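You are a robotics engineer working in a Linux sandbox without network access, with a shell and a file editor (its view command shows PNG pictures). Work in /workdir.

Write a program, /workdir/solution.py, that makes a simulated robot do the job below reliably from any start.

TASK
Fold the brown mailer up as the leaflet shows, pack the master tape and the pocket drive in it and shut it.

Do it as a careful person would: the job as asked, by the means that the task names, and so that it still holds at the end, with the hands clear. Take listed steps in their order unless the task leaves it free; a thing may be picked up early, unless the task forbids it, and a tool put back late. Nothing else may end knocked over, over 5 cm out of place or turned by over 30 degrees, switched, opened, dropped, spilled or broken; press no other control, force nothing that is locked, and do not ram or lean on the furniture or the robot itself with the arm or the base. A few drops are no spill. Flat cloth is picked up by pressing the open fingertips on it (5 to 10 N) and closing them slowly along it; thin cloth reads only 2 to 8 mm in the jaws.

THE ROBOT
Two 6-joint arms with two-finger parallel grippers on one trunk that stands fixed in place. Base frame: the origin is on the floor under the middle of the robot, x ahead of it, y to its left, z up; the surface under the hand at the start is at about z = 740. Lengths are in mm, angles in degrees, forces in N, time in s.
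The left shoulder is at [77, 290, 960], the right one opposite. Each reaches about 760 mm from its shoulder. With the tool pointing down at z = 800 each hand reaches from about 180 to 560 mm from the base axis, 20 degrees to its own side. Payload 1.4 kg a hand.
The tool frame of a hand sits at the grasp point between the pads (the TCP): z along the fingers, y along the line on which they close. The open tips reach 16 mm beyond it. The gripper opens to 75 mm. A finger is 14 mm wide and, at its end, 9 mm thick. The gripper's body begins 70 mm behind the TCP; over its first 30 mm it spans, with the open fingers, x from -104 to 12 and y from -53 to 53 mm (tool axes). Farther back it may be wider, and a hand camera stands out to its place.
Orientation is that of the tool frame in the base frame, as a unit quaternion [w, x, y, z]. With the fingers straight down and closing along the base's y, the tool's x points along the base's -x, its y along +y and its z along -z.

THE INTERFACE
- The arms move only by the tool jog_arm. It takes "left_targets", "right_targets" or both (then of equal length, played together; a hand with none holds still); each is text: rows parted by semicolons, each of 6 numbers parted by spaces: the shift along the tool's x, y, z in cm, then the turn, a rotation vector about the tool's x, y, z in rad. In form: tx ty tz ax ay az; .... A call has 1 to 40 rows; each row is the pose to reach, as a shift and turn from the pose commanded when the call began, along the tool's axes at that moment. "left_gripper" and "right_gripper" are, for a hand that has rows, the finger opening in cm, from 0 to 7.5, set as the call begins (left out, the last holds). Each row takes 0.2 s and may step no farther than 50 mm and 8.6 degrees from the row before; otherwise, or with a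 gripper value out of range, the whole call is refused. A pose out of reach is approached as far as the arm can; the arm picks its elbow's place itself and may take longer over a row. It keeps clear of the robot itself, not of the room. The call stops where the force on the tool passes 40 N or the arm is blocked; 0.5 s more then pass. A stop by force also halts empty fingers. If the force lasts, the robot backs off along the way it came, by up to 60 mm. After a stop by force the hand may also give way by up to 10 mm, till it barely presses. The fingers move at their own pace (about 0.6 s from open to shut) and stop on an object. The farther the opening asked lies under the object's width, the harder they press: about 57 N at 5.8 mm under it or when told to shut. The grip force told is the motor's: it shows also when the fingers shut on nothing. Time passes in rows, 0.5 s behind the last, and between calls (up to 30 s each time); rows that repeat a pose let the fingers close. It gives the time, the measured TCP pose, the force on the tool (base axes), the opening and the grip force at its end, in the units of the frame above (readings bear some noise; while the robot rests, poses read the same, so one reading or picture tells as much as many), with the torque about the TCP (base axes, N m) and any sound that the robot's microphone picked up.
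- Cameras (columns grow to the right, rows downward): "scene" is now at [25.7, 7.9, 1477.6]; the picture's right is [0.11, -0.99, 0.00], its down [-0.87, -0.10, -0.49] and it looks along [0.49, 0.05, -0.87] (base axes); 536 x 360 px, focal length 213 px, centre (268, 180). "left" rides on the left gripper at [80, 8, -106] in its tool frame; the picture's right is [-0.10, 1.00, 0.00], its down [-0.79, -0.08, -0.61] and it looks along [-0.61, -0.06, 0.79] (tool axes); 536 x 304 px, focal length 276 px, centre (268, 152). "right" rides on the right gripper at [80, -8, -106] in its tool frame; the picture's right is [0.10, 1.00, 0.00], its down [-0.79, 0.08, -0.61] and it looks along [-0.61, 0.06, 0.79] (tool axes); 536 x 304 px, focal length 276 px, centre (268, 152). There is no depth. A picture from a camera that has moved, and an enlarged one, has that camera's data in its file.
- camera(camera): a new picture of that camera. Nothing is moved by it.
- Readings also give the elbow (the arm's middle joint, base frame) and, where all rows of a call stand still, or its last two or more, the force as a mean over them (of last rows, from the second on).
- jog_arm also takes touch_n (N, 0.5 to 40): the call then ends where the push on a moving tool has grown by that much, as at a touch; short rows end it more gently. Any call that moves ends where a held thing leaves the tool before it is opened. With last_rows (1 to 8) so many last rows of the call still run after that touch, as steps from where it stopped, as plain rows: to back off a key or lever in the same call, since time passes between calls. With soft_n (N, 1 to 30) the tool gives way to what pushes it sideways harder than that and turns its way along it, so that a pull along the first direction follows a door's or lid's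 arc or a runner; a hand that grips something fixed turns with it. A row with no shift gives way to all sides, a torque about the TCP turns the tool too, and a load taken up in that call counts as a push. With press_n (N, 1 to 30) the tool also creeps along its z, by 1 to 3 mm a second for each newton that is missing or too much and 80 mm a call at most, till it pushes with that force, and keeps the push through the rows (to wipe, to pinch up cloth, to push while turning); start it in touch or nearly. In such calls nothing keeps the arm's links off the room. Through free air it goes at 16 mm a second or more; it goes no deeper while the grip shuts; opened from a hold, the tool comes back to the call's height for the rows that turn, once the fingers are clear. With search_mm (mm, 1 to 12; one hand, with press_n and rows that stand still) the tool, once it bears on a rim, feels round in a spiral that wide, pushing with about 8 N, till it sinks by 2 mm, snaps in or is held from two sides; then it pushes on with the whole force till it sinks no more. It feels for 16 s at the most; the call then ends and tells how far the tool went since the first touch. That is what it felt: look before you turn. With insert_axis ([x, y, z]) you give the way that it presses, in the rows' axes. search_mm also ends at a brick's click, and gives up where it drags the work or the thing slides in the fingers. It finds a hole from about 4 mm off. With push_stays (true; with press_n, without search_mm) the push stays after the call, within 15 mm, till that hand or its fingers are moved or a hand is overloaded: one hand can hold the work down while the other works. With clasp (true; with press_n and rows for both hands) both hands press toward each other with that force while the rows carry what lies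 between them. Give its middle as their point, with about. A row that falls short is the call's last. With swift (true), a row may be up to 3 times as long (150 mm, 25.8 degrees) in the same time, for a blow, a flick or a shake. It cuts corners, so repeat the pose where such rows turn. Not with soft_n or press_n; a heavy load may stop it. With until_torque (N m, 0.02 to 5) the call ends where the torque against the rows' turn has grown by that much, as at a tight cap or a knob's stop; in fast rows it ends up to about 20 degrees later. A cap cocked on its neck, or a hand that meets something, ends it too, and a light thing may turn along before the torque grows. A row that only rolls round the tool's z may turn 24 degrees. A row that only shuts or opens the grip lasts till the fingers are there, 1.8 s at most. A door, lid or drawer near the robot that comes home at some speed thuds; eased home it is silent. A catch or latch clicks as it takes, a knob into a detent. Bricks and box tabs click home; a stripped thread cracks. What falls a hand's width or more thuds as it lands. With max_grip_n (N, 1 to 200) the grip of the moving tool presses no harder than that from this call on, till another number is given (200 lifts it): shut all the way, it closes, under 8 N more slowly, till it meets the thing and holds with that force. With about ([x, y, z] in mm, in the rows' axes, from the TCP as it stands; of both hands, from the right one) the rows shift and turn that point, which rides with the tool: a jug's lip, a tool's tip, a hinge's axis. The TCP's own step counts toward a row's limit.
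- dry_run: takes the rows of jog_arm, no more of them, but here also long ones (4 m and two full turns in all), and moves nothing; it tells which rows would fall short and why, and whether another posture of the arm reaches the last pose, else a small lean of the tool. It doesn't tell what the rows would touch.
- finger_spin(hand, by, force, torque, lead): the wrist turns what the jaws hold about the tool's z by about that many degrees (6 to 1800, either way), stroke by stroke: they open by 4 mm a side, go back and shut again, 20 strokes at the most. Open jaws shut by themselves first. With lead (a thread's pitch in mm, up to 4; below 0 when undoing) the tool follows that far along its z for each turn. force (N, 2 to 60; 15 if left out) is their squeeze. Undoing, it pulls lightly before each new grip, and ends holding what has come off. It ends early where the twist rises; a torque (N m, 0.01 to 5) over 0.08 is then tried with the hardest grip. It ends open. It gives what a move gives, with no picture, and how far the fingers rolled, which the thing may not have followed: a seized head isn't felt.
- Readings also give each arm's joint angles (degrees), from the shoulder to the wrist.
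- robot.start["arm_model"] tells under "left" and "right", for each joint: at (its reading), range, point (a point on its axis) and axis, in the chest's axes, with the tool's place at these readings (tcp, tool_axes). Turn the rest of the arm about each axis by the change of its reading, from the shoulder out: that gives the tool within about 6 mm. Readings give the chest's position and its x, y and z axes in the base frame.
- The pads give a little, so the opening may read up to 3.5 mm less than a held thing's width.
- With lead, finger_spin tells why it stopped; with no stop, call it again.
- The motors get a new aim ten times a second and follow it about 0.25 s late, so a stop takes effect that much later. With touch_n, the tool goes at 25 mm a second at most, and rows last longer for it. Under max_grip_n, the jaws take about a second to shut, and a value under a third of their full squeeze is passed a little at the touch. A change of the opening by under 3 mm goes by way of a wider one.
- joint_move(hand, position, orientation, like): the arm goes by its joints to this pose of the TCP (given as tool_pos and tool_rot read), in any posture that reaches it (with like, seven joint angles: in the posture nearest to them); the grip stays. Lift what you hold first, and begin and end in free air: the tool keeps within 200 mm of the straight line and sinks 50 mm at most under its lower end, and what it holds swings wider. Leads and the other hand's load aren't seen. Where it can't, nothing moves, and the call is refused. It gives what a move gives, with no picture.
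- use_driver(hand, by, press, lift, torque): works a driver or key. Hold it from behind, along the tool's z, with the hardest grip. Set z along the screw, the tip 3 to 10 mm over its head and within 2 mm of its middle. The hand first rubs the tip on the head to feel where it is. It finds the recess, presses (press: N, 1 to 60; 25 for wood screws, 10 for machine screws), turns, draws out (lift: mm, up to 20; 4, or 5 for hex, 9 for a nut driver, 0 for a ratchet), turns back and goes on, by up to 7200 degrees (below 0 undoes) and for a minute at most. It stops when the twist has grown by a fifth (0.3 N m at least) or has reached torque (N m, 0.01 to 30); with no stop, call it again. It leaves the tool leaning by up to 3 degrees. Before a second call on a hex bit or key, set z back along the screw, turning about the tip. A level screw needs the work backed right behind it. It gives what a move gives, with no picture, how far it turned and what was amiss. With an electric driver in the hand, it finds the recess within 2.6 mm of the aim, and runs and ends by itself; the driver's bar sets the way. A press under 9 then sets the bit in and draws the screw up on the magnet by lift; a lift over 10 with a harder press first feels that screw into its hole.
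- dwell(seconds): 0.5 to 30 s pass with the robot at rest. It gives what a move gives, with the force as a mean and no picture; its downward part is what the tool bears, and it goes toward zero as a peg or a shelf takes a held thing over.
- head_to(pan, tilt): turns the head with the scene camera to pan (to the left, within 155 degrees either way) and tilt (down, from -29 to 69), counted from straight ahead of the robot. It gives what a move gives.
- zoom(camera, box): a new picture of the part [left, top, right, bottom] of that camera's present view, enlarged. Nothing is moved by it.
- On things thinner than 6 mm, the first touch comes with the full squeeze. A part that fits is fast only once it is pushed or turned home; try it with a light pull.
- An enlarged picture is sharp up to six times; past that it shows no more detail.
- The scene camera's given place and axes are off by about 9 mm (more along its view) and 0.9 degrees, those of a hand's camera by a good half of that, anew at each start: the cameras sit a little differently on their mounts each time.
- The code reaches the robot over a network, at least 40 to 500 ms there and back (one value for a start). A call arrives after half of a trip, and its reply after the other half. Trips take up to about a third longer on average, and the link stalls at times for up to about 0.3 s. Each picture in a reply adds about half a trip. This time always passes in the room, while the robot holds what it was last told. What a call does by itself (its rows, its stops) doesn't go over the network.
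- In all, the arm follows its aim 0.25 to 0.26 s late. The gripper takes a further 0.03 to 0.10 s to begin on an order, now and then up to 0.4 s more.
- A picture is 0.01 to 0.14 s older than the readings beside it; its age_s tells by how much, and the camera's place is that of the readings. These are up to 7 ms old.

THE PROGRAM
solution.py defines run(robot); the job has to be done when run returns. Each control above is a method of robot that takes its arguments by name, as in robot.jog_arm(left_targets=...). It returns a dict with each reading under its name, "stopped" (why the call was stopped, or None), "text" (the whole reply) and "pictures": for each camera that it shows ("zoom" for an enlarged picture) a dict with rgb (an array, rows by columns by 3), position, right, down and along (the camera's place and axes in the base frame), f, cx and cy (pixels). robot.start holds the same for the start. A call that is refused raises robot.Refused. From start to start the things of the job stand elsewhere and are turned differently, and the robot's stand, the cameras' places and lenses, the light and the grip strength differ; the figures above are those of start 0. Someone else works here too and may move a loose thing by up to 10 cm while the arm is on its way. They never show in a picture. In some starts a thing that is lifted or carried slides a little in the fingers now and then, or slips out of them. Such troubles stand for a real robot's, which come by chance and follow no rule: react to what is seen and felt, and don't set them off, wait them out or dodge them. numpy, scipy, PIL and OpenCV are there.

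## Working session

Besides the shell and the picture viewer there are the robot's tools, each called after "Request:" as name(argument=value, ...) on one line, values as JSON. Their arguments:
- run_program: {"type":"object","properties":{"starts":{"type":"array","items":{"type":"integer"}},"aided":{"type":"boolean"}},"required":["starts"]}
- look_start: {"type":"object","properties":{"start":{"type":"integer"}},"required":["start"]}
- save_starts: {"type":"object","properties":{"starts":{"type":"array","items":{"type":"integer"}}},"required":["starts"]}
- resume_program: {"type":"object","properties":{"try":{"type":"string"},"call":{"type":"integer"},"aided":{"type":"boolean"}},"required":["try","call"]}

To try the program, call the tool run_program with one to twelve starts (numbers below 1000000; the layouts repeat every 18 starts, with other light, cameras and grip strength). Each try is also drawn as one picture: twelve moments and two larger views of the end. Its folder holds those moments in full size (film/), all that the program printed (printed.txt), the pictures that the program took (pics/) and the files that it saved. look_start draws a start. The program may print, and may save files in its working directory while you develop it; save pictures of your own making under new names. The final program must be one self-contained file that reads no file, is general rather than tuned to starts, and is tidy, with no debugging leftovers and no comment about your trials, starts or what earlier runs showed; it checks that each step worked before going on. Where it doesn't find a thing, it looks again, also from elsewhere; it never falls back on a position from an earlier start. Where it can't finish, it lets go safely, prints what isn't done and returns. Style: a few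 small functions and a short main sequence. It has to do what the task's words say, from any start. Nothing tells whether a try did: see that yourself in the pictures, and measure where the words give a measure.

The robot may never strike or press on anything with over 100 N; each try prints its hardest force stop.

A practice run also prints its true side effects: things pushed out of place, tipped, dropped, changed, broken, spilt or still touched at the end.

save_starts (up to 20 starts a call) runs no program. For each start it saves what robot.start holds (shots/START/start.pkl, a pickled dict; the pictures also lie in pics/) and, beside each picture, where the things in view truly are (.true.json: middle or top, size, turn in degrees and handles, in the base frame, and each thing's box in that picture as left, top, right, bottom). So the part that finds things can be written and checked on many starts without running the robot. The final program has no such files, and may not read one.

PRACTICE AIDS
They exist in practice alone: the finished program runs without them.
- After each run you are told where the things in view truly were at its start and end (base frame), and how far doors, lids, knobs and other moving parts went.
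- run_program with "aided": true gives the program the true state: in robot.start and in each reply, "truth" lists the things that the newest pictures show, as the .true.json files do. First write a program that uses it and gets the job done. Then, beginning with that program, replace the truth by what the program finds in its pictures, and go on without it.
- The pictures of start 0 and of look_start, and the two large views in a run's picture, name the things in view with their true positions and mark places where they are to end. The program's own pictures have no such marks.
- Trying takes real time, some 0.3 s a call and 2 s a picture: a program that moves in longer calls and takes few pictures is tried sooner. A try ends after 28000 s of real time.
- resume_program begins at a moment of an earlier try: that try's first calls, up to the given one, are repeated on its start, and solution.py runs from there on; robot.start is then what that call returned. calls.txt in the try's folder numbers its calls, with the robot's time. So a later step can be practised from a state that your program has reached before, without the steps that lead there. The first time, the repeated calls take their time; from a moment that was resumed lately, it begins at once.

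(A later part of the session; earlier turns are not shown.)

```bash
cd /workdir; cat src/b_model.py src/c_see.py src/d_table.py
```

```text
def flip(points, sx=1, sy=1):
    return [(x * sx, y * sy) for x, y in points]


def whole(half):
    return half + flip(half, -1)[::-1]


def blank():
    """Each panel of the mailer: its parent, a point of its crease, the crease's axis and its flat outline."""
    ear = [(80, 55), (123, 55), (127, 59), (127, 94), (102, 109), (80, 110.4)]
    wing = [(72, 115), (79, 116), (90, 120.5), (99, 126.5), (107, 134), (116, 145), (124, 157), (124, 187.5), (72, 205.5)]
    notch = [(11 * cos(a), 11 * sin(a) - 112.3) for a in (0, 30, 60, 90)]
    panels = {'floor': (None, (0, 0), X, whole([(80, -51.5), (83.3, -51.5), (83.3, 51.5), (80, 51.5)])),
              'front wall': ('floor', (0, -51.5), -X, whole([(80, -51.5), (80, -112.3)] + notch)),
              'back wall': ('floor', (0, 51.5), X, whole([(80, 51.5), (80, 112.3)])),
              'lid': ('back wall', (0, 112.3), X, whole([(72, 112.3), (72, 212.3)])),
              'tuck flap': ('lid', (0, 212.3), X, whole([(67.5, 212.3), (67.5, 251), (65.5, 259), (60, 265), (52, 267)]))}
    for side, name in NAME.items():
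        for part, parent, outline in (
                ('front ear', 'front wall', flip(ear, 1, -1)), ('back ear', 'back wall', ear), ('lid wing', 'lid', wing),
                ('outer wall', 'floor', [(83.3, -51.5), (89, -53), (144.3, -53), (144.3, 53), (89, 53), (83.3, 51.5)]),
                ('wall top', name + ' outer wall', [(144.3, -49), (151.1, -49), (151.1, 49), (144.3, 49)]),
                ('inner wall', name + ' wall top', [(151.1, -49), (209.5, -45.5), (209.5, 45.5), (151.1, 49)])):
            panels[name + ' ' + part] = (parent, (side * outline[0][0], 0), -side * Y, flip(outline, side))
    return panels


PANELS = blank()
SLOTS = [flip([(74, -11), (78.5, -11), (78.5, 11), (74, 11)], side) for side in NAME]
GRID = vec(220, 120)  # the flat blank is drawn in half millimetres from this far left and in front of the origin


def draw_blank():
    labels = np.full((800, 880), -1, np.int16)
    for label, outline in [*enumerate(p[3] for p in PANELS.values()), *((-1, slot) for slot in SLOTS)]:
        cv2.fillPoly(labels, [np.int32((outline + GRID) * 32)], label, shift=4)
    return labels


LABELS = draw_blank()


def panel_at(flat):
    """The number of the panel at each point of the flat blank, or -1."""
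    u, v = np.clip(np.nan_to_num((flat[..., :2] + GRID) * 2 + .5), 0, (879, 799)).astype(int).T
    return LABELS[v, u].T


def along_outline(outline, step):
    """Points along an outline, with their outward normals."""
    outline = np.array(outline, float)
    outline = outline if cv2.contourArea(np.float32(outline), True) > 0 else outline[::-1]
    for a, b in zip(outline, np.roll(outline, -1, axis=0)):
        length = np.linalg.norm(b - a)
        count = round(length / step)
        for i in range(count):
            yield vec(*(a + (b - a) * (i + .5) / count), 0), vec(b[1] - a[1], a[0] - b[0], 0) / length


def panel_edges():
    """Points round the panels: their panels, places, outward normals and the panels beyond them (-1 at a cut edge)."""
    edges = [(i, p, n, panel_at(p + 1.2 * n)) for i, panel in enumerate(PANELS.values()) for p, n in along_outline(panel[3], 4)]
    edges += [(0, p, -n, -1) for slot in SLOTS for p, n in along_outline(slot, 2.2)]
    return [np.array(column) for column in zip(*edges)]


EDGE_PANEL, EDGE_POINT, EDGE_NORMAL, EDGE_BEYOND = panel_edges()
CUT = EDGE_BEYOND < 0


def panel_frames(angle):
    """For each panel, the frame that takes its flat middle plane to its place in the folded mailer."""
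    frames = {None: Frame(1.5 * Z)}
    for name, (parent, point, axis, _) in PANELS.items():
        R, point = turn(axis, angle.get(name, 0)), vec(*point, 0)
        frames[name] = frames[parent] @ Frame(point - R @ point, R)
    return {name: frames[name] for name in PANELS}


def corners(angle):
    return np.concatenate([frame(np.insert(PANELS[name][3], 2, 0, axis=1)) for name, frame in panel_frames(angle).items()])


def hidden(points, eye, frames):
    """Which of the points a panel hides from the eye."""
    behind = np.zeros(len(points), bool)
    for label, frame in enumerate(frames):
        start, end = frame.inverse()(eye), frame.inverse()(points)
        for height in (-1.2, 1.2):
            share = (start[2] - height) / (start[2] - end[:, 2] + 1e-9)
            behind |= (share > 0) & (share < 1) & (panel_at(start + share[:, None] * (end - start)) == label) \
                & ((1 - share) * np.linalg.norm(end - start, axis=1) > 1.5)
    return behind


class Picture:
    """A camera's picture and the camera's place as it is told."""

    def __init__(self, data):
        self.rgb = np.float32(data['rgb'])
        axes = np.array([data['right'], data['down'], data['along']], float).T
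        self.camera = Frame(data['position'], Rotation.from_matrix(axes).as_matrix())
        self.f, self.centre = data['f'], vec(data['cx'], data['cy']) - .5
        self.free = np.ones(self.rgb.shape[:2], np.float32)  # 0 where the robot is in the way
        self.slopes = {}
        self.brown = np.log((self.rgb[..., 0] + 10) / (self.rgb[..., 2] + 10))  # low on the table, highest on upright card
        self.light = np.log(self.rgb.mean(axis=2) + 10)

    def project(self, points):
        """The pixels of points that are given in the camera's frame."""
        return self.centre + self.f * points[..., :2] / np.maximum(points[..., 2:], 10)

    def seen(self, frames):
        return [self.camera.inverse() @ frame for frame in frames]

    def block(self, hulls):
        """Marks what lies behind these parts of the robot as hidden."""
        for points in map(self.camera.inverse(), hulls):
            if points[:, 2].min() > 15:
                cv2.fillConvexPoly(self.free, cv2.convexHull(np.int32(self.project(points))), 0)

    def on_plane(self, pixels, height):
        """Where the rays through these pixels meet a level plane."""
        rays = np.insert((pixels - self.centre) / self.f, 2, 1, axis=-1) @ self.camera.R.T
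        return self.camera.p + rays * (height - self.camera.p[2]) / rays[..., 2:]

    def contrast(self, pixels, normals, blur):
        """How strongly the card's brown, or else its brightness, falls off at the pixels, along the normals."""
        if blur not in self.slopes:
            smooth = cv2.GaussianBlur(np.dstack([self.brown, .3 * self.light]), (0, 0), blur)
            self.slopes[blur] = [cv2.Sobel(smooth, -1, *order) * self.free[..., None] * blur / 3.2 for order in ((1, 0), (0, 1))]
        dx, dy = (sample(slope, pixels) for slope in self.slopes[blur])
        across, along = -dx * normals[..., :1] - dy * normals[..., 1:], dx * normals[..., 1:] - dy * normals[..., :1]
        return np.tanh(np.maximum(across - .7 * np.abs(along), 0).max(axis=-1) / .25)


def sample(image, pixels):
    flat = np.float32(pixels).reshape(len(pixels), -1, 2)
    return cv2.remap(image, flat, None, cv2.INTER_LINEAR).reshape(pixels.shape[:-1] + image.shape[2:])


def nudge(values):
    """The frame for a shift in mm and a turn in degrees."""
    return Frame(values[:3], turn(np.radians(values[3:6])))


class Edges:
    """The points on the mailer's edges that a camera should see. The frames take the panels into the camera's frame."""

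    def __init__(self, picture, frames):
        self.picture = picture
        eyes = np.array([frame.inverse().p for frame in frames])[EDGE_PANEL] - EDGE_POINT
        face, rim = 1.5 * np.sign(eyes[:, 2:]) * Z, CUT & ((eyes * EDGE_NORMAL).sum(axis=1) > 0)
        self.panel, self.point = EDGE_PANEL, EDGE_POINT + np.where(rim[:, None], -face, face)
        points = self.place(frames)
        pixels = picture.project(points)
        along, out = (picture.project(self.place(frames, step)) - pixels for step in (np.cross(EDGE_NORMAL, Z), EDGE_NORMAL))
        self.normal = along[:, ::-1] * (1, -1) / (np.linalg.norm(along, axis=1)[:, None] + 1e-9)
        self.normal *= np.sign((self.normal * out).sum(axis=1))[:, None]
        axes = np.array([picture.camera.R @ frame.R[:, 2] for frame in frames])
        own, other = axes[EDGE_PANEL], axes[EDGE_BEYOND]
        outline = (other * (points @ picture.camera.R.T)).sum(axis=1) * face[:, 2] > 0
        crease = ((own * other).sum(axis=1) < .8) & (outline | (np.abs(own[:, 2]) < np.abs(other[:, 2]) - .3))
        self.keep((CUT | crease) & (points[:, 2] > 40) & (sample(picture.free, pixels) > .5) & ~hidden(points, np.zeros(3), frames)
                  & (np.linalg.norm(along, axis=1) * points[:, 2] > .35 * picture.f))

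    def keep(self, chosen):
        self.panel, self.point, self.normal = self.panel[chosen], self.point[chosen], self.normal[chosen]

    def place(self, frames, step=0):
        R, p = np.array([f.R for f in frames]), np.array([f.p for f in frames])
        return np.einsum('nij,nj->ni', R[self.panel], self.point + step) + p[self.panel]

    def pixels(self, frames):
        return self.picture.project(self.place(frames))

    def score(self, frames, shifts, blur):
        """For each point and each shift of it in the picture, how well it lies on an edge."""
        return self.picture.contrast(self.pixels(frames)[:, None] + shifts, self.normal[:, None], blur)

    def match(self, frames, reach):
        """Looks for the edges in the picture, across their run."""
        steps = np.linspace(-reach, reach, 49)
        score = self.score(frames, steps[:, None] * self.normal[:, None], max(.8, reach / 8))
        best = (score * (1 - .4 * (steps / reach) ** 2)).argmax(axis=1)
        self.found = self.pixels(frames) + steps[best, None] * self.normal
        self.weight = score[np.arange(len(best)), best] * (np.abs(steps[best]) < reach)

    def misses(self, frames):
        return ((self.pixels(frames) - self.found) * self.normal).sum(axis=1) * self.weight


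def adjust(misses, values, spread, tolerance, trust=None):
    """Robust least squares, where each value is thought to lie within its spread of zero."""
    for _ in range(5):
        miss = misses(values)
        J = np.array([(misses(values + step) - miss) / .01 for step in np.eye(len(values)) * .01]).T
        weight = .3 / (1 + (miss / tolerance) ** 2) ** 2 / (trust or tolerance) ** 2
        values = values - np.linalg.solve(J.T * weight @ J + np.diag(spread ** -2.), J.T * weight @ miss + values / spread ** 2)
    return values


def fit(picture, frames_for, values, spread, reaches):
    """Changes the values till the model lies on the picture's edges. Gives them, and the edges."""
    for reach in reaches:
        edges = Edges(picture, frames_for(values))
        if len(edges.panel) < 20:
            raise Failed('the mailer is out of sight')
        edges.match(frames_for(values), reach)
        values = adjust(lambda v: edges.misses(frames_for(v)), values, spread, reach / 3)
    return values, edges


def aim_camera(picture, frames, reach=44):
    """The turn of the camera, in degrees, that roughly lays the model on the picture."""
    shifts = np.mgrid[-reach:reach + 1:2, -reach:reach + 1:2].reshape(2, -1).T
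    best = (-1, None)
    for roll in range(-6, 7, 2):
        rolled = [Frame(R=turn(Z, roll)) @ frame for frame in frames]
        score = Edges(picture, rolled).score(rolled, shifts, 3).sum(axis=0)
        u, v = np.degrees(shifts[score.argmax()] / picture.f) * .85
        best = max(best, (score.max(), (-v, u, roll)))
    return best[1]


def find_blank(picture, table):
    """The frame of the flat blank, from a search of the whole table."""
    grid = np.mgrid[50:800:4, -450:550:4].transpose(1, 2, 0)
    pixels = picture.project(picture.camera.inverse()(np.insert(grid, 2, table + 3, axis=2)))
    smooth = cv2.GaussianBlur(sample(picture.brown, pixels), (0, 0), 1.2)
    free = cv2.erode(sample(picture.free, pixels), np.ones((5, 5)))
    slope = np.array([cv2.Sobel(smooth, -1, *order) * free for order in ((0, 1), (1, 0))])
    slope /= np.linalg.norm(slope, axis=0) + .2
    best = (-np.inf,)
    for yaw in range(0, 360, 3):
        kernel = np.zeros((2, 141, 141), np.float32)
        rows, columns, _ = np.int32(EDGE_POINT[CUT] @ turn(Z, yaw).T / 4 + 70.5).T
        for axis in (0, 1):
            np.add.at(kernel[axis], (rows, columns), -EDGE_NORMAL[CUT] @ turn(Z, yaw)[axis])
        score = sum(cv2.filter2D(slope[axis], -1, kernel[axis], borderType=cv2.BORDER_CONSTANT) for axis in (0, 1))
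        best = max(best, (score.max(), *grid.reshape(-1, 2)[score.argmax()], yaw))
    return Frame((*best[1:3], table), turn(Z, best[3]))


def find_fingertips(pictures, guesses):
    """The pixels of the fingertips: the top of what is dark in all the pictures, near each guess."""
    bright = np.max([p.rgb.sum(axis=2) / np.median(p.rgb.sum(axis=2)) for p in pictures], axis=0)
    tips = []
    for u, v in np.int32(guesses) - 28:
        window = cv2.resize(bright[v:v + 56, u:u + 56], None, fx=4, fy=4)
        rows, columns = np.nonzero(window < np.percentile(window, (3, 70)).mean())
        tips.append((u + (columns[rows <= rows.min() + 6].mean() + .5) / 4 - .5, v + rows.min() / 4 - .5))
    return np.array(tips)


ITEMS = {'master tape': vec(80, 58, 17), 'pocket drive': vec(88, 46, 16)}
LOOKS = {'master tape': ((165, 45, 35), (0, -8), (39, 20)), 'pocket drive': ((52, 80, 130), (10, 0), (26, 12))}
GREY, CREAM = (100, 93, 82), (195, 168, 140)  # the table and the labels; LOOKS gives each body's colour and its label's middle and half size
CELL = 5  # of the table's map
SQUARE = vec(1, 1, 1, -1, -1, -1, -1, 1).reshape(4, 2)


def shades(rgb):
    """How far colours are redder than brown and bluer than grey, and how bright they are."""
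    red, green, blue = np.log(np.float32(rgb) + 10).transpose(2, 0, 1)
    return np.dstack([np.maximum(red - green - .25, 0), np.maximum(blue - red, 0), green * .7])


def from_above(picture, image, middle, reach, step):
    """A view of a level square from above: its points, and the image at them."""
    points = middle + np.insert(np.mgrid[-reach:reach + 1:step, -reach:reach + 1:step], 2, 0, axis=0).T
    return points, sample(image, picture.project(picture.camera.inverse()(points)))


def item_pattern(name, yaw, foot, labelled):
    """An item as it looks from above, a pixel to the mm. Its lower face shows beside its top, shifted by foot."""
    colour, middle, half = LOOKS[name]
    image, R = np.full((116, 116, 3), GREY, np.uint8), turn(Z, yaw)[:2, :2].T
    top = SQUARE * (ITEMS[name][:2] / 2 - 1) @ R + 57.5
    cv2.fillConvexPoly(image, cv2.convexHull(np.int32(np.r_[top, top + foot] * 16)), colour, shift=4)
    if labelled:
        cv2.fillConvexPoly(image, np.int32(((SQUARE * half + middle) @ R + 57.5) * 16), CREAM, shift=4)
    return image


def match_item(picture, name, middle, reach, step, yaws, labelled):
    """How well an item's top fits at the best place within reach of a point, that place and its yaw."""
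    size, eye = 116 // step, picture.camera.p - middle
    image = np.dstack([cv2.GaussianBlur(picture.rgb, (0, 0), .4 * step * picture.f / np.linalg.norm(eye)), picture.free])
    points, view = from_above(picture, image, middle, reach + 58, step)
    view, seen = shades(view[..., :3]), view[..., 3] > .5
    view[~seen] = np.median(view[seen], axis=0) if seen.any() else 0
    disc = np.float32(np.hypot(*np.mgrid[:size, :size] - (size - 1) / 2) < size / 2)[..., None]

    def total(image, kernel):
        return cv2.matchTemplate(image, kernel, cv2.TM_CCORR)
    variance = total((view ** 2).sum(axis=2), disc) - sum(total(view[..., i], disc) ** 2 for i in range(3)) / disc.sum()
    best = (-1,)
    for yaw in yaws:
        pattern = shades(cv2.resize(item_pattern(name, yaw, eye[:2] / eye[2] * ITEMS[name][2], labelled), (size, size), interpolation=cv2.INTER_AREA))
        pattern = (pattern - (pattern * disc).sum(axis=(0, 1)) / disc.sum()) * disc
        power = (pattern ** 2).sum()
        score = total(view, pattern) / np.sqrt(power * np.maximum(variance, power / 4))
        row, column = np.unravel_index(score.argmax(), score.shape)
        best = max(best, (score.max(), *points[row, column] + vec(1, 1, 0) * (size - 1) * step / 2, yaw))
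    return best[0], vec(*best[1:4]), best[4]


def find_item(picture, name, near, reach):
    """How well an item fits within reach of a point under it, whichever face is up, and the frame under its middle."""
    best = (-1, None)
    for labelled, trust in (True, 1), (False, .8):
        if best[0] < .6:
            _, top, yaw = match_item(picture, name, near + ITEMS[name] * Z, reach, 4, range(0, 360, 10), labelled)
            score, top, yaw = match_item(picture, name, top, 6, 1, yaw + np.arange(-12, 13, 1.5), labelled)
            if trust * score > best[0]:
                best = trust * score, Frame(top - ITEMS[name] * Z, turn(Z, yaw))
    return best


def depth(mask):
    """How far each cell of a map lies inside a region; below zero outside it."""
    inside, outside = (cv2.distanceTransform(np.uint8(cells), cv2.DIST_L2, 5) for cells in (mask, ~mask))
    return CELL * (inside - outside)


class Table:
    """A map of the table. It is the even grey surface round the flat blank."""

    def __init__(self, picture, blank):
        layers = np.dstack([picture.brown, picture.light, picture.free])
        self.points, view = from_above(picture, layers, vec(450, 0, blank.p[2]), 700, CELL)
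        brown, light = (cv2.GaussianBlur(view[..., i], (0, 0), 1) for i in (0, 1))
        seen, from_card = depth(view[..., 2] > .5) > 15, -depth(panel_at(blank.inverse()(self.points)) >= 0)
        even = seen & (np.hypot(*np.gradient(light)) < .04) & (from_card > 10)
        rim = even & (from_card < 50)
        even &= brown < np.median(brown[rim]) + .2
        patches = cv2.connectedComponents(cv2.morphologyEx(np.uint8(even), cv2.MORPH_OPEN, np.ones((3, 3))))[1]
        bare = np.isin(patches, patches[rim & (patches > 0) & (np.abs(light - np.median(light[rim])) < .3)])
        top = cv2.fillConvexPoly(np.zeros(bare.shape, np.uint8), cv2.convexHull(cv2.findNonZero(np.uint8(bare | (from_card < 0)))), 1) > 0
        self.edge = depth(top) + CELL
        self.taken = (depth(~top | seen & ~bare & (from_card > 25)) > CELL) & (np.linalg.norm(self.points[..., :2], axis=2) > 480)

    def forget(self, point, radius):
        self.taken &= np.linalg.norm((self.points - point)[..., :2], axis=2) > radius

    def read(self, layer, points):
        return sample(layer, (points - self.points[0, 0])[..., :2] / CELL)

    def inside(self, points):
        """How far points lie inside the table's edges."""
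        return self.read(self.edge, points)

    def clear(self, points):
        """How far points lie from the walls and from what stands at the back of the table."""
        return self.read(-depth(self.taken), points)

    def crop(self, picture):
        """Marks all but the table as hidden in a picture. The table may go on under the robot's shoulders."""
        points = picture.on_plane(np.indices(picture.free.shape[::-1]).T, self.points[0, 0, 2] + 10)
        picture.free *= self.inside(np.maximum(points, (250, -np.inf, 0))) > -12
```

```bash
cd /workdir; cat src/m_job.py src/n_step.py src/o_place.py
```

```text
SHOULDER_PLATE = vec(20, 0, 850) + CUBE * (160, 400, 3)
HEAD_POSES = (0, 62), (0, 60), (8, 56), (-8, 66)


class Job:
    """The robot, and what it knows of the mailer."""

    def __init__(self, robot):
        self.robot = robot
        self.hands = Hands(robot)
        self.box = Frame((380, 0, 740), turn(Z, -90))
        self.angle = dict.fromkeys(list(PANELS)[1:], 0.)
        self.items = {}  # the frame under the middle of each item
        self.table = None
        self.gripping = set()  # the hands that grip the mailer
        self.scene = None  # the latest whole picture of the scene camera
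        self.scene_mount = Frame()  # from where that camera is told to sit to where it does
        self.views = {side: [] for side in NAME}  # the hands' views of the flat blank

    def go(self, side, *way, **options):
        return self.hands.move({side: way}, self.box, **options)

    def both(self, ways, **options):
        return self.hands.move(ways, self.box, **options)

    def now(self, side):
        return self.box.inverse() @ self.hands.arm[side].true_pose()

    def scene_picture(self, around=None):
        """A picture of the whole scene, or one enlarged to show these points."""
        if around is None:
            picture = self.scene = Picture(self.hands.note(self.robot.camera(camera='scene'))['pictures']['scene'])
        else:
            pixels, size = self.scene.project(self.scene.camera.inverse()(around)), vec(536, 360)
            half = size * np.clip(((pixels.max(axis=0) - pixels.min(axis=0)) / size).max(), 1 / 6, 1) / 2
            middle = np.clip((pixels.max(axis=0) + pixels.min(axis=0)) / 2, half, size - half)
            reply = self.robot.zoom(camera='scene', box=np.r_[middle - half, middle + half].tolist())
            picture = Picture(self.hands.note(reply)['pictures']['zoom'])
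        picture.camera = picture.camera @ self.scene_mount
        picture.block([SHOULDER_PLATE, *self.hands.arm[1].parts(), *self.hands.arm[-1].parts()])
        return picture

    def hand_picture(self, side):
        arm = self.hands.arm[side]
        picture = Picture(self.hands.note(self.robot.camera(camera=arm.name))['pictures'][arm.name])
        picture.camera = arm.true_pose() @ arm.pose.inverse() @ picture.camera @ arm.mount
        picture.block(arm.fingers() + self.hands.arm[-side].parts())
        return picture

    def panels(self, box=None, angle=None):
        return [(box or self.box) @ frame for frame in panel_frames(angle or self.angle).values()]

    def close_up(self, margin=25, changes=({},)):
        """An enlarged picture of the mailer, wide enough for it with each of these changes of its angles."""
        points = np.concatenate([self.box(corners({**self.angle, **change})) for change in changes])
        return self.scene_picture((points[:, None] + CUBE * (margin, margin, 0)).reshape(-1, 3))


def shifted(box, values):
    """The mailer's frame after a slide and a turn on the table."""
    return box @ Frame((values[0], values[1], 0), turn(Z, values[2]))


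def look_for_blank(job):
    """Finds the flat blank anywhere on the table, and gives the close-up of it."""
    job.box = find_blank(job.scene_picture(), job.box.p[2])
    picture = job.close_up()
    values, edges = fit(picture, lambda v: picture.seen(job.panels(shifted(job.box, v))), np.zeros(3), vec(20, 20, 5), (14, 8, 4, 2))
    job.box = shifted(job.box, values)
    if (edges.weight > .25).mean() < .4:
        raise Failed('the flat mailer is not to be seen')
    return picture


VIEWS = [((40, -20, 130), 15, 0, 0), ((20, 0, 80), 35, 0, 0), ((40, -20, 90), 25, 0, 75), ((70, -60, 90), 0, 25, 30), ((90, -70, 80), 0, -12, -15)]


def view_blank(job, side):
    """Notes where a hand's camera truly is, by its picture of the flat blank."""
    arm, picture = job.hands.arm[side], job.hand_picture(side)
    frames = picture.seen(job.panels())
    try:
        values = vec(0, 0, 0, *aim_camera(picture, frames))
        values, edges = fit(picture, lambda v: [nudge(v) @ f for f in frames], values, vec(15, 15, 15, 5, 5, 5), (20, 14, 10, 6, 3, 2))
    except Failed:
        return
    told = arm.true_pose().inverse() @ picture.camera @ arm.mount.inverse()
    found = (edges.weight > .25)
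    say('view', side, len(found), found.mean().round(2), values)
    if found.sum() > 70 and found.mean() > .55:
        job.views[side].append((picture, arm.q - FLEX * arm.trail(), told, job.box.inverse() @ picture.camera @ nudge(values).inverse()))


def calibrate(job):
    """Finds the errors of both arms' joints and of all three cameras' mounts from the views of the blank."""
    apex = vec(4.7, 39.9, 0) * [(1, 1, 1), (1, -1, 1)]
    tips = {}
    for side, views in job.views.items():
        if len(views) < 3:
            raise Failed('the %s hand does not see the mailer' % NAME[side])
        picture, _, told, _ = views[0]
        tips[side] = find_fingertips([view[0] for view in views], picture.project(told.inverse()(apex)))

    def misses(values):
        box, rows = shifted(Frame(values[3] * Z) @ job.box, values), []
        for side, own in zip(NAME, values[4:].reshape(2, -1)):
            offset, mount, shift = np.split(own, (6, 12))
            for picture, q, told, seen in job.views[side]:
                hand_by_eye = box @ seen @ (told @ nudge(mount)).inverse()
                gap = (Frame(shift) @ job.hands.arm[side].links(q + np.radians(offset))[0]).inverse() @ hand_by_eye
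                rows += [gap.p, 3 * np.degrees(rotvec(gap.R))]
            rows += list(2 * (picture.project((told @ nudge(mount)).inverse()(apex)) - tips[side]))
        return np.concatenate(rows)

    values, spread = np.zeros(34), np.r_[15, 15, 1.5, 2, [.6, .5, .6, 3, 2, 2, 4, 4, 6, .35, .35, .35, 12, 12, 5] * 2]
    for tolerance in (30, 8, 3):
        values = adjust(misses, values, spread, tolerance, .6)
    say('calibrated', values, 'rms', np.sqrt(np.mean(misses(values) ** 2)).round(2))
    for side, own in zip(NAME, values[4:].reshape(2, -1)):
        arm = job.hands.arm[side]
        arm.offset, arm.mount, arm.shift = np.radians(own[:6]), nudge(own[6:12]), own[12:]
        arm.aim = arm.true_pose()
    return shifted(Frame(values[3] * Z) @ job.box, values)


def learn_errors(job):
    """Shows the flat blank to both hands' cameras, and sets the arms and the scene camera right by it."""
    before = job.box
    stand = Frame(np.clip(job.box(MIDDLE), (320, -60, 0), (400, 110, 2000)), turn(Z, -90))
    job.views = {side: [] for side in NAME}
    for side in NAME:
        for point, *stance in VIEWS:
            job.hands.move({side: [at(vec(*point) * (side, 1, 1), hand(side, *stance))] * 3}, stand, speed=200, grip=75)
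            view_blank(job, side)
        make_way(job, side)
    make_way(job, *NAME, high=True)
    picture = look_for_blank(job)
    if before.gap(job.box)[0] > 3:
        raise Failed('the flat mailer does not lie still')
    frames, true_box = picture.seen(job.panels()), calibrate(job)
    edges = Edges(picture, frames)
    edges.match(frames, 2)
    job.box = true_box
    frames = picture.seen(job.panels())
    values = np.zeros(6)
    for tolerance in (30, 5, 1):
        values = adjust(lambda v: edges.misses([nudge(v) @ f for f in frames]), values, vec(7, 7, 10, .7, .7, .7), tolerance)
    job.scene_mount = job.scene_mount @ nudge(values).inverse()
    say('scene', values)


def round_lid(job, side, goal):
    """The way to a pose: over the top, if the lid stands in between."""
    now = job.now(side)
    between = job.angle['back wall'] > 30 and min(now.p[1], goal.p[1]) < 0 and max(now.p[1], goal.p[1]) > 90 and min(now.p[2], goal.p[2]) < 240
    return [at((*pose.p[:2], 245), pose.R) for pose in (now, goal) if between] + [at(goal.p, goal.R)]


def make_way(job, *sides, high=False):
    """Takes hands out of the scene camera's sight of the mailer, or high up, of the whole table."""
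    stand = job.box.inverse() @ Frame((380, 0, job.box.p[2]), turn(Z, -90))
    goals = {side: Frame((side * 275, -30, 330), hand(side, 0, 50, 15)) if high else Frame((side * 270, -70, 190), hand(side, 20, 0, 30)) for side in sides}
    job.both({side: round_lid(job, side, stand @ goal) for side, goal in goals.items()}, speed=220)
    job.hands.recover()


def survey(job):
    """Finds the blank, learns the errors of the arms and cameras, and maps the table."""
    for pan, tilt in HEAD_POSES:
        job.hands.note(job.robot.head_to(pan=pan, tilt=tilt))
        try:
            make_way(job, *NAME, high=True)
            look_for_blank(job)
            make_way(job, *NAME)
            learn_errors(job)
            job.table = Table(job.scene_picture(), job.box)
            return
        except Failed as failure:
            report(job, 'FAILED %s' % failure)
            trouble = failure
    raise trouble


def family(names):
    """The numbers of these panels and of all that hang on them."""
    names = set(names)
    for name, panel in PANELS.items():
        if panel[0] in names:
            names.add(name)
    return [i for i, name in enumerate(PANELS) if name in names]


def search_place(job, picture, unsure, reach):
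    """Slides and turns the model on the table till the panels whose angles are known lie on the picture."""
    slides = np.mgrid[-reach:reach + 1:4, -reach:reach + 1:4].reshape(2, -1).T
    best = (-1,)
    for yaw in np.arange(-(reach // 8), reach // 8 + 1) * 3:
        frames = [picture.seen(job.panels(shifted(job.box, (*slide, yaw)))) for slide in ((0, 0), (1, 0), (0, 1))]
        edges = Edges(picture, frames[0])
        edges.keep(~np.isin(edges.panel, family(unsure)))
        drift = np.stack([edges.pixels(f) - edges.pixels(frames[0]) for f in frames[1:]], axis=1)
        score = edges.score(frames[0], slides @ drift, 2.5).sum(axis=0)
        best = max(best, (score.max(), *slides[score.argmax()], yaw))
    job.box = shifted(job.box, best[1:])


def search_angle(job, picture, name, angles, unsure):
    """Tries the angles for one crease and keeps the one that suits the picture best."""
    names = name, name.replace('wall top', 'inner wall')  # the creases on both sides of a wall's narrow top bend together

    def merit(angle):
        frames = picture.seen(job.panels(angle={**job.angle, **dict.fromkeys(names, angle)}))
        edges = Edges(picture, frames)
        edges.keep(~np.isin(edges.panel, family(unsure)))
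        return (edges.score(frames, np.linspace(-2, 2, 3)[:, None] * edges.normal[:, None], 1.2).max(axis=1) - .5).sum()
    job.angle.update(dict.fromkeys(names, max(angles, key=merit)))


def look(job, unsure=None):
    """Measures the mailer's place and all its angles. Unsure gives a range for those that may have changed much."""
    unsure, known, results = unsure or {}, (job.box, job.angle), []
    for reach in 24, 112:
        picture = job.close_up(reach + 20, [{name: ends[i] for name, ends in unsure.items()} for i in (0, 1)])
        job.angle = dict(job.angle)
        try:
            results.append((measure(job, picture, unsure, reach), job.box, job.angle))
            job.fit = results[-1][0]; looked(job, picture)
        finally:
            job.box, job.angle = known
        if results[-1][0] > .7:
            break
    share, box, angle = max(results, key=lambda result: result[0])
    if share < .55:
        raise Failed('the mailer is not to be made out')
    job.box, job.angle = box, angle


def look_well(job, unsure=None):
    """Looks at the mailer; if need be again, with the hands high up and the head turned."""
    for pan, tilt in HEAD_POSES[1:]:
        with suppress(Failed):
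            return look(job, unsure)
        make_way(job, *NAME, high=True)
        job.hands.note(job.robot.head_to(pan=pan, tilt=tilt))
        job.scene_picture()
    look(job, unsure)


def measure(job, picture, unsure, reach):
    """Fits the model to a picture, and gives the share of its edges that are found."""
    search_place(job, picture, unsure, reach)
    for i, (name, (low, high)) in enumerate(unsure.items()):
        search_angle(job, picture, name, np.arange(low, high + 1, 2 if name == 'back wall' else 4), list(unsure)[i + 1:])
    names, start = list(job.angle), vec(*job.angle.values())

    def frames_for(values):
        return picture.seen(job.panels(shifted(job.box, values), dict(zip(names, start + values[3:]))))
    spread = np.r_[4, 4, 2, np.where(np.abs(start) > 3, 5., 1.5)]
    values, edges = fit(picture, frames_for, np.zeros(len(spread)), spread, (8, 5, 3))
    job.box, job.angle = shifted(job.box, values), dict(zip(names, start + values[3:]))
    return (edges.weight > .25).mean()


def hold(job, side, point, R, push=(0, 0, -18)):
    """Presses shut fingertips on the card."""
    point = vec(*point, 5)
    job.go(side, at(point + 85 * Z, R), at(point + 14 * Z, R), speed=220, grip=0)
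    job.go(side, at(point - 4 * Z, R), speed=60)
    job.go(side, at(job.now(side).p, R, push))


def grip_panel(job, side, name, point, R, force, angle=91):
    """Grips a panel that stands about upright, sets its wall to an angle and presses the mailer on the table by it."""
    upright = Frame(point, R)
    now = panel_frames(job.angle)[name] @ panel_frames({'front wall': angle, 'back wall': angle})[name].inverse() @ upright
    rolled = R @ turn(rotvec(R.T @ now.R) * (.3, 1, 1))  # the arm can't follow the whole slant of the lid
    job.go(side, *round_lid(job, side, Frame(now(-95 * Z), rolled)), speed=220, grip=56)
    job.go(side, at(now.p, rolled), speed=100)
    job.gripping.add(side)
    if not 1 < job.hands.grip(side, 0) < 8:
        raise Failed('the fingers missed the ' + name)
    job.go(side, at(upright.p + (job.now(side).p - now.p) * (1, 0, 1), R, -force * Z / 2), speed=50)
    job.go(side, at(job.now(side).p, R, -force * Z))
    job.angle[name.replace('lid', 'back wall')] = angle - 1


def grip_front(job, side, x=48, out=30, force=16):
    grip_panel(job, side, 'front wall', (side * x, -51, 35), hand(side, out, -1, 90), force)


def lift_off(job, *sides, height=110):
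    """Takes the load off the hands, lets go and draws them back along the fingers."""
    for side in job.gripping & set(sides):
        job.go(side, at(job.now(side).p, job.now(side).R))
        job.hands.grip(side, 45)
        job.gripping.remove(side)
        job.go(side, at(job.now(side)(-70 * Z), job.now(side).R), speed=150)
    now = {side: job.now(side) for side in sides}
    job.both({side: [at(pose.p, pose.R), at(pose(-max(0, height - pose.p[2]) * Z), pose.R)] for side, pose in now.items()}, speed=200)


def withdraw(job):
    """Lets go and takes both hands clear, even if a move is stopped on the way."""
    for _ in range(3):
        with suppress(Failed):
            lift_off(job, *NAME)
            return make_way(job, *NAME)
    raise Failed('the hands are caught')


def attempt(job, what, step, done, unsure=None, tries=5):
    """Repeats a step till a new picture shows that it has worked. Unsure names the angles that it changes, with their ranges."""
    for _ in range(tries):
        if done():
            return
        try:
            step(job)
        except Failed as trouble:
            report(job, 'FAILED %s' % trouble, '', 1, -1)
        withdraw(job)
        look_well(job, unsure)
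    if not done():
        raise Failed('could not ' + what)


MIDDLE = vec(0, 45, 0)  # the flat blank lies within 230 mm of this point
SLIDING = .42  # friction of card on the table


def placed(job, point, where, yaw):
    """The mailer's frame with this point of it at this place."""
    R = turn(Z, yaw)
    return Frame(vec(*where, job.box.p[2]) - R @ (point * vec(1, 1, 0)), R)


def best_place(job, point, where, yaws, landings, angle=None):
    """The mailer's frame with a point of it near a place: clear of other things at each yaw, and at the last with room to land a finger at some spots."""
    places = np.insert(np.mgrid[-90:91:5, -90:91:5].reshape(2, -1).T + where, 2, 0, axis=1)[:, None]
    clear = job.table.clear(places + np.concatenate([(corners(angle or {}) - point) @ turn(Z, yaw).T for yaw in yaws]))
    inside = job.table.inside(places + (np.array(landings) - point) @ turn(Z, yaws[-1]).T)
    lack = np.maximum(15 - clear.min(axis=1), 0) + np.maximum(22 - inside.min(axis=1), 0)
    return placed(job, point, places[np.argmin(np.linalg.norm(places[:, 0, :2] - where, axis=1) + 5 * lack), 0, :2], yaws[-1])


def blank_place(job):
    """Where the front wall's edge is handy for the right hand and the lid's wing for the left, and neither is too near the trunk."""
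    places = [best_place(job, MIDDLE, (400, 40), [yaw], [(26, -124, 0), (-92, 211, 0)]) for yaw in (-47, -41, -35)]
    return next((place for place in places if place.p[0] > 340), places[-1])


def tray_place(job, side=0):
    """Where the mailer stands once its walls are up, with room to fold the flap on one side."""
    return best_place(job, np.zeros(3), (386, 25), [-90], [(side * 224, -27, 0)], {'front wall': 90, 'back wall': 66})


def lies_at(job, goal, point=(0, 0, 0), turned=4):
    return np.linalg.norm(job.box(point) - goal(point)) < 11.5 and abs(wrap(job.box.yaw - goal.yaw)) < turned


def slide(job, sides, goal, force, extra=1.):
    """Takes the mailer to the goal with hands that press on it or grip it."""
    grasps, start, twist = {side: job.now(side) for side in sides}, job.box, wrap(goal.yaw - job.box.yaw)
    pivot = np.mean([grasp.p for grasp in grasps.values()], axis=0)
    poses = [placed(job, pivot, (start(pivot) + share * (goal(pivot) - start(pivot)))[:2], start.yaw + share * twist)
             for share in np.linspace(0, extra, 9)]
    ways = {}
    for side, grasp in grasps.items():
        path = [pose @ grasp for pose in poses]
        heading = np.gradient([step.p for step in path], axis=0)
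        heading /= np.linalg.norm(heading, axis=1)[:, None] + .3
        ways[side] = [(path[0], -force * Z)] + [(step, force * (SLIDING * h - Z)) for step, h in zip(path, heading)]
    job.hands.move(ways, speed=90)
    job.box = goal


def press_spots(start, goal):
    """For each hand, a spot well inside the blank, far out on its own side and clear of the trunk, and how the hand stands there."""
    inside = cv2.erode(np.uint8(LABELS >= 0), np.ones((57, 57)))[::20, ::20]
    spots, pose = np.insert(np.argwhere(inside)[:, ::-1] * 10. - GRID, 2, 0, axis=1), start.toward(goal, .5)
    ahead, left, _ = (pose(spots) - (370, pose(MIDDLE)[1], 0)).T
    cost = .8 * np.maximum(np.abs(ahead) - 15, 0) + 3 * np.maximum(305 - np.minimum(start(spots), goal(spots))[:, 0], 0)
    return {side: (spots[np.argmin(np.abs(left + side * 125) + cost)], turn(Z, -90 - pose.yaw) @ hand(side, out=28, roll=72)) for side in NAME}


def drag(job):
    """Presses the fingertips of both hands on the flat blank, and slides and turns it toward its place."""
    goal = blank_place(job)
    twist = wrap(goal.yaw - job.box.yaw)
    if abs(twist) > 48:
        goal = best_place(job, MIDDLE, (400, 40), job.box.yaw + np.sign(twist) * np.arange(0, 45, 11), [MIDDLE])
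    spots = press_spots(job.box, goal).items()
    job.both({side: [at(spot + 75 * Z, R), at(spot + 18 * Z, R)] for side, (spot, R) in spots}, speed=220, grip=0)
    job.both({side: [at(spot + 2 * Z, R)] for side, (spot, R) in spots}, speed=50)
    slide(job, NAME, goal, 6, 1.1)
    report(job, 'dragged', '', 1, -1)


def place_blank(job):
    attempt(job, 'turn the flat mailer', drag, lambda: lies_at(job, blank_place(job), MIDDLE, 6), tries=9)


def place_tray(job, side=0):
    """Moves the mailer by its front wall."""
    def carry(job):
        grip_front(job, -1, 28, 9, 0)
        slide(job, [-1], goal, 0)
        report(job, 'carried', '', -1)
    goal = tray_place(job, side)
    attempt(job, 'set the mailer straight', carry, lambda: lies_at(job, goal), {'back wall': (56, 100)})
```

```bash
cd /workdir; cat src/o_things.py src/p_lid.py dev/m17.py dev/mk.sh
```

```text
HAND_VIEWS = [at((260, -90, 190), hand(1, 0, -25)), at((360, 10, 190), hand(1, 0, 0, 90)), at((240, 30, 190), hand(1, 0, 0, 90))]


def item_views(job):
    """Pictures of the table: first the scene camera's, then the right hand's from several places."""
    make_way(job, 1, high=True)
    yield job.scene_picture(vec(450, -130, job.box.p[2]) + CUBE * (260, 380, 0))
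    for view in HAND_VIEWS:
        job.hands.move({1: [view]}, Frame((380, 0, job.box.p[2]), turn(Z, -90)), speed=220, grip=0)
        yield job.hand_picture(1)


def see_items(job, names):
    """Finds items anywhere on the table."""
    best = dict.fromkeys(names, (0, None))
    for picture in item_views(job):
        job.table.crop(picture)
        for name in names:
            if best[name][0] < .6:
                best[name] = max(best[name], find_item(picture, name, vec(450, -130, job.box.p[2]), 380), key=lambda found: found[0])
                saw(job, picture, name, *best[name])
        if min(score for score, _ in best.values()) >= .6:
            break
    make_way(job, 1)
    for name, (score, item) in best.items():
        if score < .4:
            raise Failed('the %s is not to be seen' % name)
        job.items[name] = item
        job.table.forget(item.p, 85)


def from_shoulder(job, points):
    return np.asarray(points)[..., :2] - job.hands.arm[1].points[0, :2]


def reaching(job, point):
    """How the right hand stands to press on a point: it leans toward its shoulder when far, and away when near."""
    x, y = from_shoulder(job, point)
    near = np.interp(np.hypot(x, y), [150, 290, 400, 650], [-25, 0, 0, 48])
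    return turn(vec(y, -x, 0) / np.hypot(x, y), near) @ turn(Z, -90) @ hand(1, -15, 0, 90)


def slide_item(job, name, goal):
    """Presses shut fingers on an item and slides it over the table."""
    start = job.items[name](ITEMS[name] * Z)
    path = np.linspace(start, (*goal[:2], start[2]), 12)
    R, heading = reaching(job, start), (path[-1] - start) / (np.linalg.norm(path[-1] - start) + 1)
    job.hands.move({1: [at(start + 70 * Z - 30 * R[:, 2], R), at(start + 16 * Z, R)]}, speed=220, grip=0)
    job.hands.move({1: [at(start, R), at(start, R, -7 * Z), at(start, R, -7 * Z)]}, speed=50)
    if job.hands.arm[1].true_pose().p[2] < start[2] - 11:
        raise Failed('the fingers missed the ' + name)
    job.hands.move({1: [at(point, reaching(job, point), 7 * (SLIDING * heading - Z)) for point in path]}, speed=110)
    report(job, 'slid ' + name, '', 1)


def from_card(job, points):
    card = job.box(EDGE_POINT[CUT])[:, :2]
    return np.where(panel_at(job.box.inverse()(points)) < 0, np.linalg.norm(points[:, None, :2] - card, axis=2).min(axis=1), 0)


def room(job, points):
    """How far an item at these points would lie outside the space in which the blank is turned and folded."""
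    across, along, _ = tray_place(job, 1).inverse()(points).T
    turning = np.linalg.norm((points - blank_place(job)(MIDDLE))[:, :2], axis=1) - 275
    return np.min([turning, np.maximum(np.abs(along + 20) - 95, across - 365), from_card(job, points) - 65], axis=0)


def free_spot(job, name, lack):
    """The best spot to slide an item to: where nothing is lacking, well on the table, in easy reach and clear of the other item."""
    points, start = job.table.points[::2, ::2].reshape(-1, 3), job.items[name].p
    points = points[job.table.inside(points) > 40]
    reach = np.linalg.norm(from_shoulder(job, points), axis=1)
    cost = 20 * (np.maximum(lack(points), 0) + np.maximum(65 - job.table.inside(points), 0) + np.maximum(65 - job.table.clear(points), 0))
    cost += 2 * np.maximum(np.abs(reach - 335) - 90, 0) + .3 * np.linalg.norm(points - start, axis=1)
    for other in job.items.keys() - {name}:
        gaps = np.linalg.norm(np.linspace(start, points, 12) - job.items[other].p, axis=2)
        cost += 20 * np.maximum(125 - gaps[-1], 0) + 4 * np.maximum(95 - gaps.min(axis=0), 0)
    return points[cost.argmin()]


def clear_space(job):
    """Slides the items out of the way of the folding. The left hand holds the blank down if one lies on it."""
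    def in_the_way():
        see_items(job, ITEMS)
        spare = {name: room(job, item.p[None])[0] for name, item in job.items.items()}
        return sorted((name for name in ITEMS if spare[name] < -12), key=spare.get)
    for _ in range(7):
        names = in_the_way()
        if not names:
            return
        try:
            if from_card(job, job.items[names[-1]].p[None])[0] < 50:
                spot, R = press_spots(job.box, job.box)[-1]
                hold(job, -1, spot[:2], R, -12 * Z)
            slide_item(job, names[-1], free_spot(job, names[-1], lambda points: 10 - room(job, points)))
        except Failed as trouble:
            report(job, 'FAILED %s' % trouble, '', 1, -1)
        withdraw(job)
        look_well(job)
    raise Failed('could not slide the %s out of the way' % ' and the '.join(names))


def grasp_stance(job, item):
    """How the right hand can stand to grip an item across its width, or None."""
    arm = job.hands.arm[1]
    if item.p[0] > 280 and job.table.clear(item.p[None])[0] > 50:
        for out in 0, 12, -12:
            for grasp in item, item @ Frame(R=turn(Z, 180)):
                q, miss = arm.solve(grasp @ Frame((15, 0, 60), hand(1, out, 0, 90)), arm.q)
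                if miss < 1 and np.minimum(q - arm.limits[0], arm.limits[1] - q).min() > .1:
                    return grasp, hand(1, out, 0, 90)
    return None


def holds(job, name):
    if abs(job.hands.arm[1].opening - ITEMS[name][1]) > 6:
        raise Failed('the %s is not in the fingers' % name)


def pick_up(job, name, grasp, R):
    """Checks an item's place with the hand's camera, and grips it. Gives the pose of the grip."""
    job.hands.move({1: [at((15, 0, 110), R), at((15, 0, 60), R)]}, grasp, speed=220, grip=75)
    picture = job.hand_picture(1)
    score, item = find_item(picture, name, grasp.p, 40)
    saw(job, picture, name, score, item)
    twist = wrap(2 * (item.yaw - grasp.yaw)) / 2
    if score < .5 or abs(twist) > 15:
        raise Failed('the %s has been moved' % name)
    grasp = Frame(item.p, turn(Z, twist) @ grasp.R)
    job.hands.move({1: [at(32 * Z, R), at(6 * Z, R)]}, grasp, speed=80)
    job.hands.grip(1, 0)
    report(job, 'gripped', '', 1)
    return grasp @ Frame(6 * Z, R)


def lay_in(job, name, level):
    """Carries an item, as low as the wall allows, to the middle of the mailer and lays it down at this height."""
    R, pose = turn(X, 7) @ hand(1, 5, 0, 90), job.now(1)
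    holds(job, name)
    job.go(1, at(pose.p + 34 * Z, pose.R), at((175, -25, 45), R), at((165, -28, 92), R), at((0, -20, 90), R), at((0, -4, 75), R), speed=130)
    holds(job, name)
    job.go(1, at((0, 4, level + 11), R), speed=60)
    report(job, 'lowered', 'l fw', 1)
    job.hands.grip(1, ITEMS[name][1] + 6)
    job.go(1, at((0, -4, level + 70), R), at((0, -25, 120), R), speed=100)


def fetch(job, name, level):
    """Packs an item, or first slides it to where the hand can grip it."""
    see_items(job, [name])
    stance = grasp_stance(job, job.items[name])
    if stance is None:
        handy = job.box((215, 0, 0))
        return slide_item(job, name, free_spot(job, name, lambda points: np.linalg.norm(points - handy, axis=1) - 45))
    picked = pick_up(job, name, *stance)
    try:
        lay_in(job, name, level)
    except Failed:
        job.hands.move({1: [at(100 * Z, picked.R), at(2 * Z, picked.R)]}, Frame(picked.p), speed=130)
        job.hands.grip(1, 75)
        raise


def is_packed(job, name, level):
    picture = job.close_up()
    score, item = find_item(picture, name, job.box(level * Z), 40)
    saw(job, picture, name, score, item)
    return score > .45 and (np.abs(job.box.inverse()(item.p)[:2]) < (40, 28)).all()


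def pack(job):
    level = 3
    for name, size in ITEMS.items():
        attempt(job, 'pack the ' + name, lambda job: fetch(job, name, level), lambda: is_packed(job, name, level), tries=6)
        job.items.pop(name, None)
        level += size[2]


TUCKED = 112  # bent so far, the tuck flap passes the front wall and keeps most of its spring


def behind_tuck(job, angle, opening, gap=0, push=(0, 0, 0), radius=34):
    """The waypoint that lays the right hand's front finger on the outside of the tuck flap."""
    frame = panel_frames({**job.angle, 'tuck flap': angle})['tuck flap']
    R = turn(X, job.angle['lid'] * (job.angle['lid'] > 12) + np.interp(angle, [40, TUCKED], [0, -30])) @ hand(1, 55, 0, 90)
    return by_finger(1, frame((18, 212 + radius, -gap - np.interp(angle, [0, 60], [6.5, 10]))), R, opening, frame.R @ push)


def fold_tuck(job):
    """Clamps the lid high up and pushes the tuck flap over."""
    opening = 54
    grip_panel(job, -1, 'lid', (-58, 50, 116), hand(-1, 72, 1, 90), 14)
    report(job, 'clamp', 'bw l tf llw', -1)
    look(job, {'back wall': (70, 100)})
    start, holder = job.angle['tuck flap'], job.now(-1)
    first = behind_tuck(job, start, opening, 18, radius=43)[0]
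    job.go(1, at(first(-85 * Z) - 70 * Y, first.R), at(first(-85 * Z), first.R), at(first.p, first.R), speed=200, grip=opening)
    for part in np.split(np.r_[start + np.arange(3), np.linspace(start + 10, TUCKED + 5, 12)], 3):
        way = [behind_tuck(job, a, opening, push=np.interp(a - start, [0, 3, 40], [2, 7, 6]) * Z, radius=43) for a in part]
        job.both({1: way, -1: [at(holder.p, holder.R, -14 * Z - push * Y) for _, push in way]}, speed=45)
        report(job, 'tuck %d' % part[-1], 'bw l tf', 1, -1)
    job.hands.dwell(5)
    last = behind_tuck(job, 60, opening, 15)[0]
    job.go(1, behind_tuck(job, 95, opening), at(last.p, last.R), at(last(-60 * Z), last.R))
    report(job, 'rest', 'bw l tf', 1, -1)


def fold_wing(job, side):
    """Pushes a wing round with the front finger and pinches it flat against the lid."""
    name, R, opening = NAME[side] + ' lid wing', hand(side, 74, 0, 90), 52
    names = 'bw l tf llw rlw'
    grip_panel(job, -side, 'front wall', (-side * 22, -55, 49), turn(X, 4) @ hand(-side, 62, 0, 90), 16, 86)
    report(job, 'held', names, -side)
    look(job)

    def behind(angle, gap=5, force=0):
        give = {'back wall': np.interp(force * cos(angle), [-2, 0, 2], [84, job.angle['back wall'], 91]), 'lid': 1.6 * force * cos(angle)}
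        frame = panel_frames({**job.angle, **give, name: angle})[name]
        return by_finger(side, frame((side * 113, 152, -1.5 - gap)), R, opening, force * frame.R @ Z)
    start = job.angle[name]
    first = behind(start, 22)[0]
    job.go(side, at(first(-45 * Z) - 60 * Y + 15 * Z, R), at(first(-45 * Z), R), at(first.p, R), speed=200, grip=opening)
    for part in np.split(np.r_[start + np.arange(3), np.linspace(start + 10, 135, 12)], 3):
        job.go(side, *[behind(a, force=np.interp(a - start, [0, 3, 40], [1.5, 5, 4])) for a in part], speed=45)
        report(job, 'wing %d' % part[-1], names, side, -side)
    job.go(side, at(job.now(side).p - 10 * Y, R), grip=30)
    job.hands.grip(side, 9)
    report(job, 'pinch', names, side, -side)
    job.hands.dwell(5)
    job.go(side, behind(140), behind(110), behind(90), behind(80, 12), at(behind(80, 12)[0](-60 * Z), R), grip=opening)
    report(job, 'rest', names, side, -side)


def lid_frame(job, angle):
    return panel_frames({**job.angle, 'lid': angle})['lid']


def straddle(job):
    """Pushes the tuck flap down toward the lid's crease, and holds it so between the fingers."""
    opening, start = 54, job.angle['tuck flap']
    first = behind_tuck(job, start, opening, 18)[0]
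    job.go(1, at(first(-70 * Z), first.R), at(first.p, first.R), speed=200, grip=opening)
    for part in np.split(np.linspace(start, TUCKED - 4, 6), 2):
        job.go(1, *[behind_tuck(job, a, opening, push=np.interp(a - start, [0, 15], [0, 5.5]) * vec(0, -np.interp(a, [70, 105], [.6, 0]), 1)) for a in part], speed=45)
        report(job, 'push %d' % part[-1], 'bw l tf', 1)
    job.hands.grip(1, 36)
    report(job, 'straddle', 'bw l tf', 1)


def swing_lid(job):
    """Carries the lid round till the tuck flap's end is behind the front wall. Gives the point of the lid that the back finger lies on."""
    straddle(job)
    start = job.angle['lid']
    grasp = lid_frame(job, start).inverse() @ job.now(1)

    def on_lid(angle):
        """The force that shuts the lid and neither tips nor slides the mailer."""
        return lid_frame(job, angle).R @ vec(0, -min(7, 2.6 / np.tan(np.radians(max(angle, 1)))), 2.6)
    job.go(1, at(job.now(1).p, job.now(1).R, on_lid(start) * (start > 12) - 7 * Z * (start <= 12)))
    report(job, 'free', 'bw l tf llw rlw', 1)
    for a, b in ((8, 24), (32, 48), (52, 58), (62, 70)):
        if b > start:
            job.go(1, *[(lid_frame(job, a) @ grasp, on_lid(a)) for a in np.linspace(max(a, start), b, 3)], speed=50)
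        report(job, 'lid %d' % b, 'fw bw l tf llw rlw', 1)
    return grasp((0, -22, -4))


def shut_lid(job):
    """Swings the lid over and presses it home, while the other hand sets the front wall upright."""
    spot, opening = swing_lid(job), 48

    def press(angle, slant, force):
        R = turn(X, slant) @ hand(1, 50, 0, 90)
        return at(lid_frame(job, angle)(spot) + R @ (0, opening / 2 + 4, 4), R, force * lid_frame(job, angle).R @ Z)
    job.go(1, press(72, 15, 2.6), press(76, 0, 3), speed=40, grip=opening)
    report(job, 'let go', 'fw bw l tf llw rlw', 1)
    job.go(1, press(84, -5, 5), press(92, -10, 11), speed=40)
    report(job, 'home', 'fw bw l tf llw rlw', 1)
    R = hand(-1, 45, 20, 90)
    job.go(-1, at((-75, -100, 90), R), at((-45, -76, 48), R), speed=200, grip=0)
    job.go(-1, at((-45, -62, 48), R, 3.5 * Y), speed=40)
    job.hands.dwell(10)
    report(job, 'upright', 'fw bw l tf llw rlw', 1, -1)
    job.go(-1, at((-45, -80, 48), R), at((-75, -100, 90), R))
    job.go(1, press(90, -10, 0), at(press(90, -10, 0)[0].p + 70 * Z, press(90, -10, 0)[0].R), speed=40)
    job.angle.update({'back wall': 91, 'tuck flap': 88})
    report(job, 'shut', 'fw bw l tf llw rlw', 1)


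def close_up_lid(job):
    place_tray(job)
    attempt(job, 'fold the tuck flap', fold_tuck, lambda: job.angle['tuck flap'] > 20, {'tuck flap': (-20, 80)}, 3)
    job.angle['tuck flap'] = 62  # seen almost edge on, it can't be measured well
    mark(job, 'tuck')
    for side in NAME:
        wing = NAME[side] + ' lid wing'
        attempt(job, 'fold the ' + wing, lambda job: fold_wing(job, side), lambda: job.angle[wing] > 84, {wing: (0, 120)}, 4)
    mark(job, 'wings')
    place_tray(job)
    attempt(job, 'shut the lid', shut_lid, lambda: job.angle['lid'] > 84, {'lid': (0, 96)}, 3)
def main(job):
    clear_space(job)
    place_blank(job)
    mark(job, 'placed')
    fold_walls(job)
    place_tray(job)
    pack(job)
    mark(job, 'packed')
    close_up_lid(job)
    job.hands.dwell(10); look(job); report(job, 'end', 'fw bw l tf llw rlw'); shot(job, rad=110)
#!/bin/bash
# usage: dev/mk.sh main.py [RUN MARK]  (development build with truth helpers; STATE = the mark of that run)
cd /workdir; (cat src/a_core.py src/b_model.py src/c_see.py src/d_table.py dev/model.py src/m_job.py src/x_dev.py src/n_step.py src/o_*.py src/p_*.py
if [ -n "$2" ]; then python3 -c "
import pickle,glob,sys
f=sorted(glob.glob('runs/$2*/marks.pkl'))[-1]; s=pickle.load(open(f,'rb'))['$3']; print('STATE =',repr(s)); print('resume',f,s[1]['calls'][1],file=sys.stderr)"; else echo "STATE = None"; fi
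cat "$1") > solution.py
python3 dev/names.py
```

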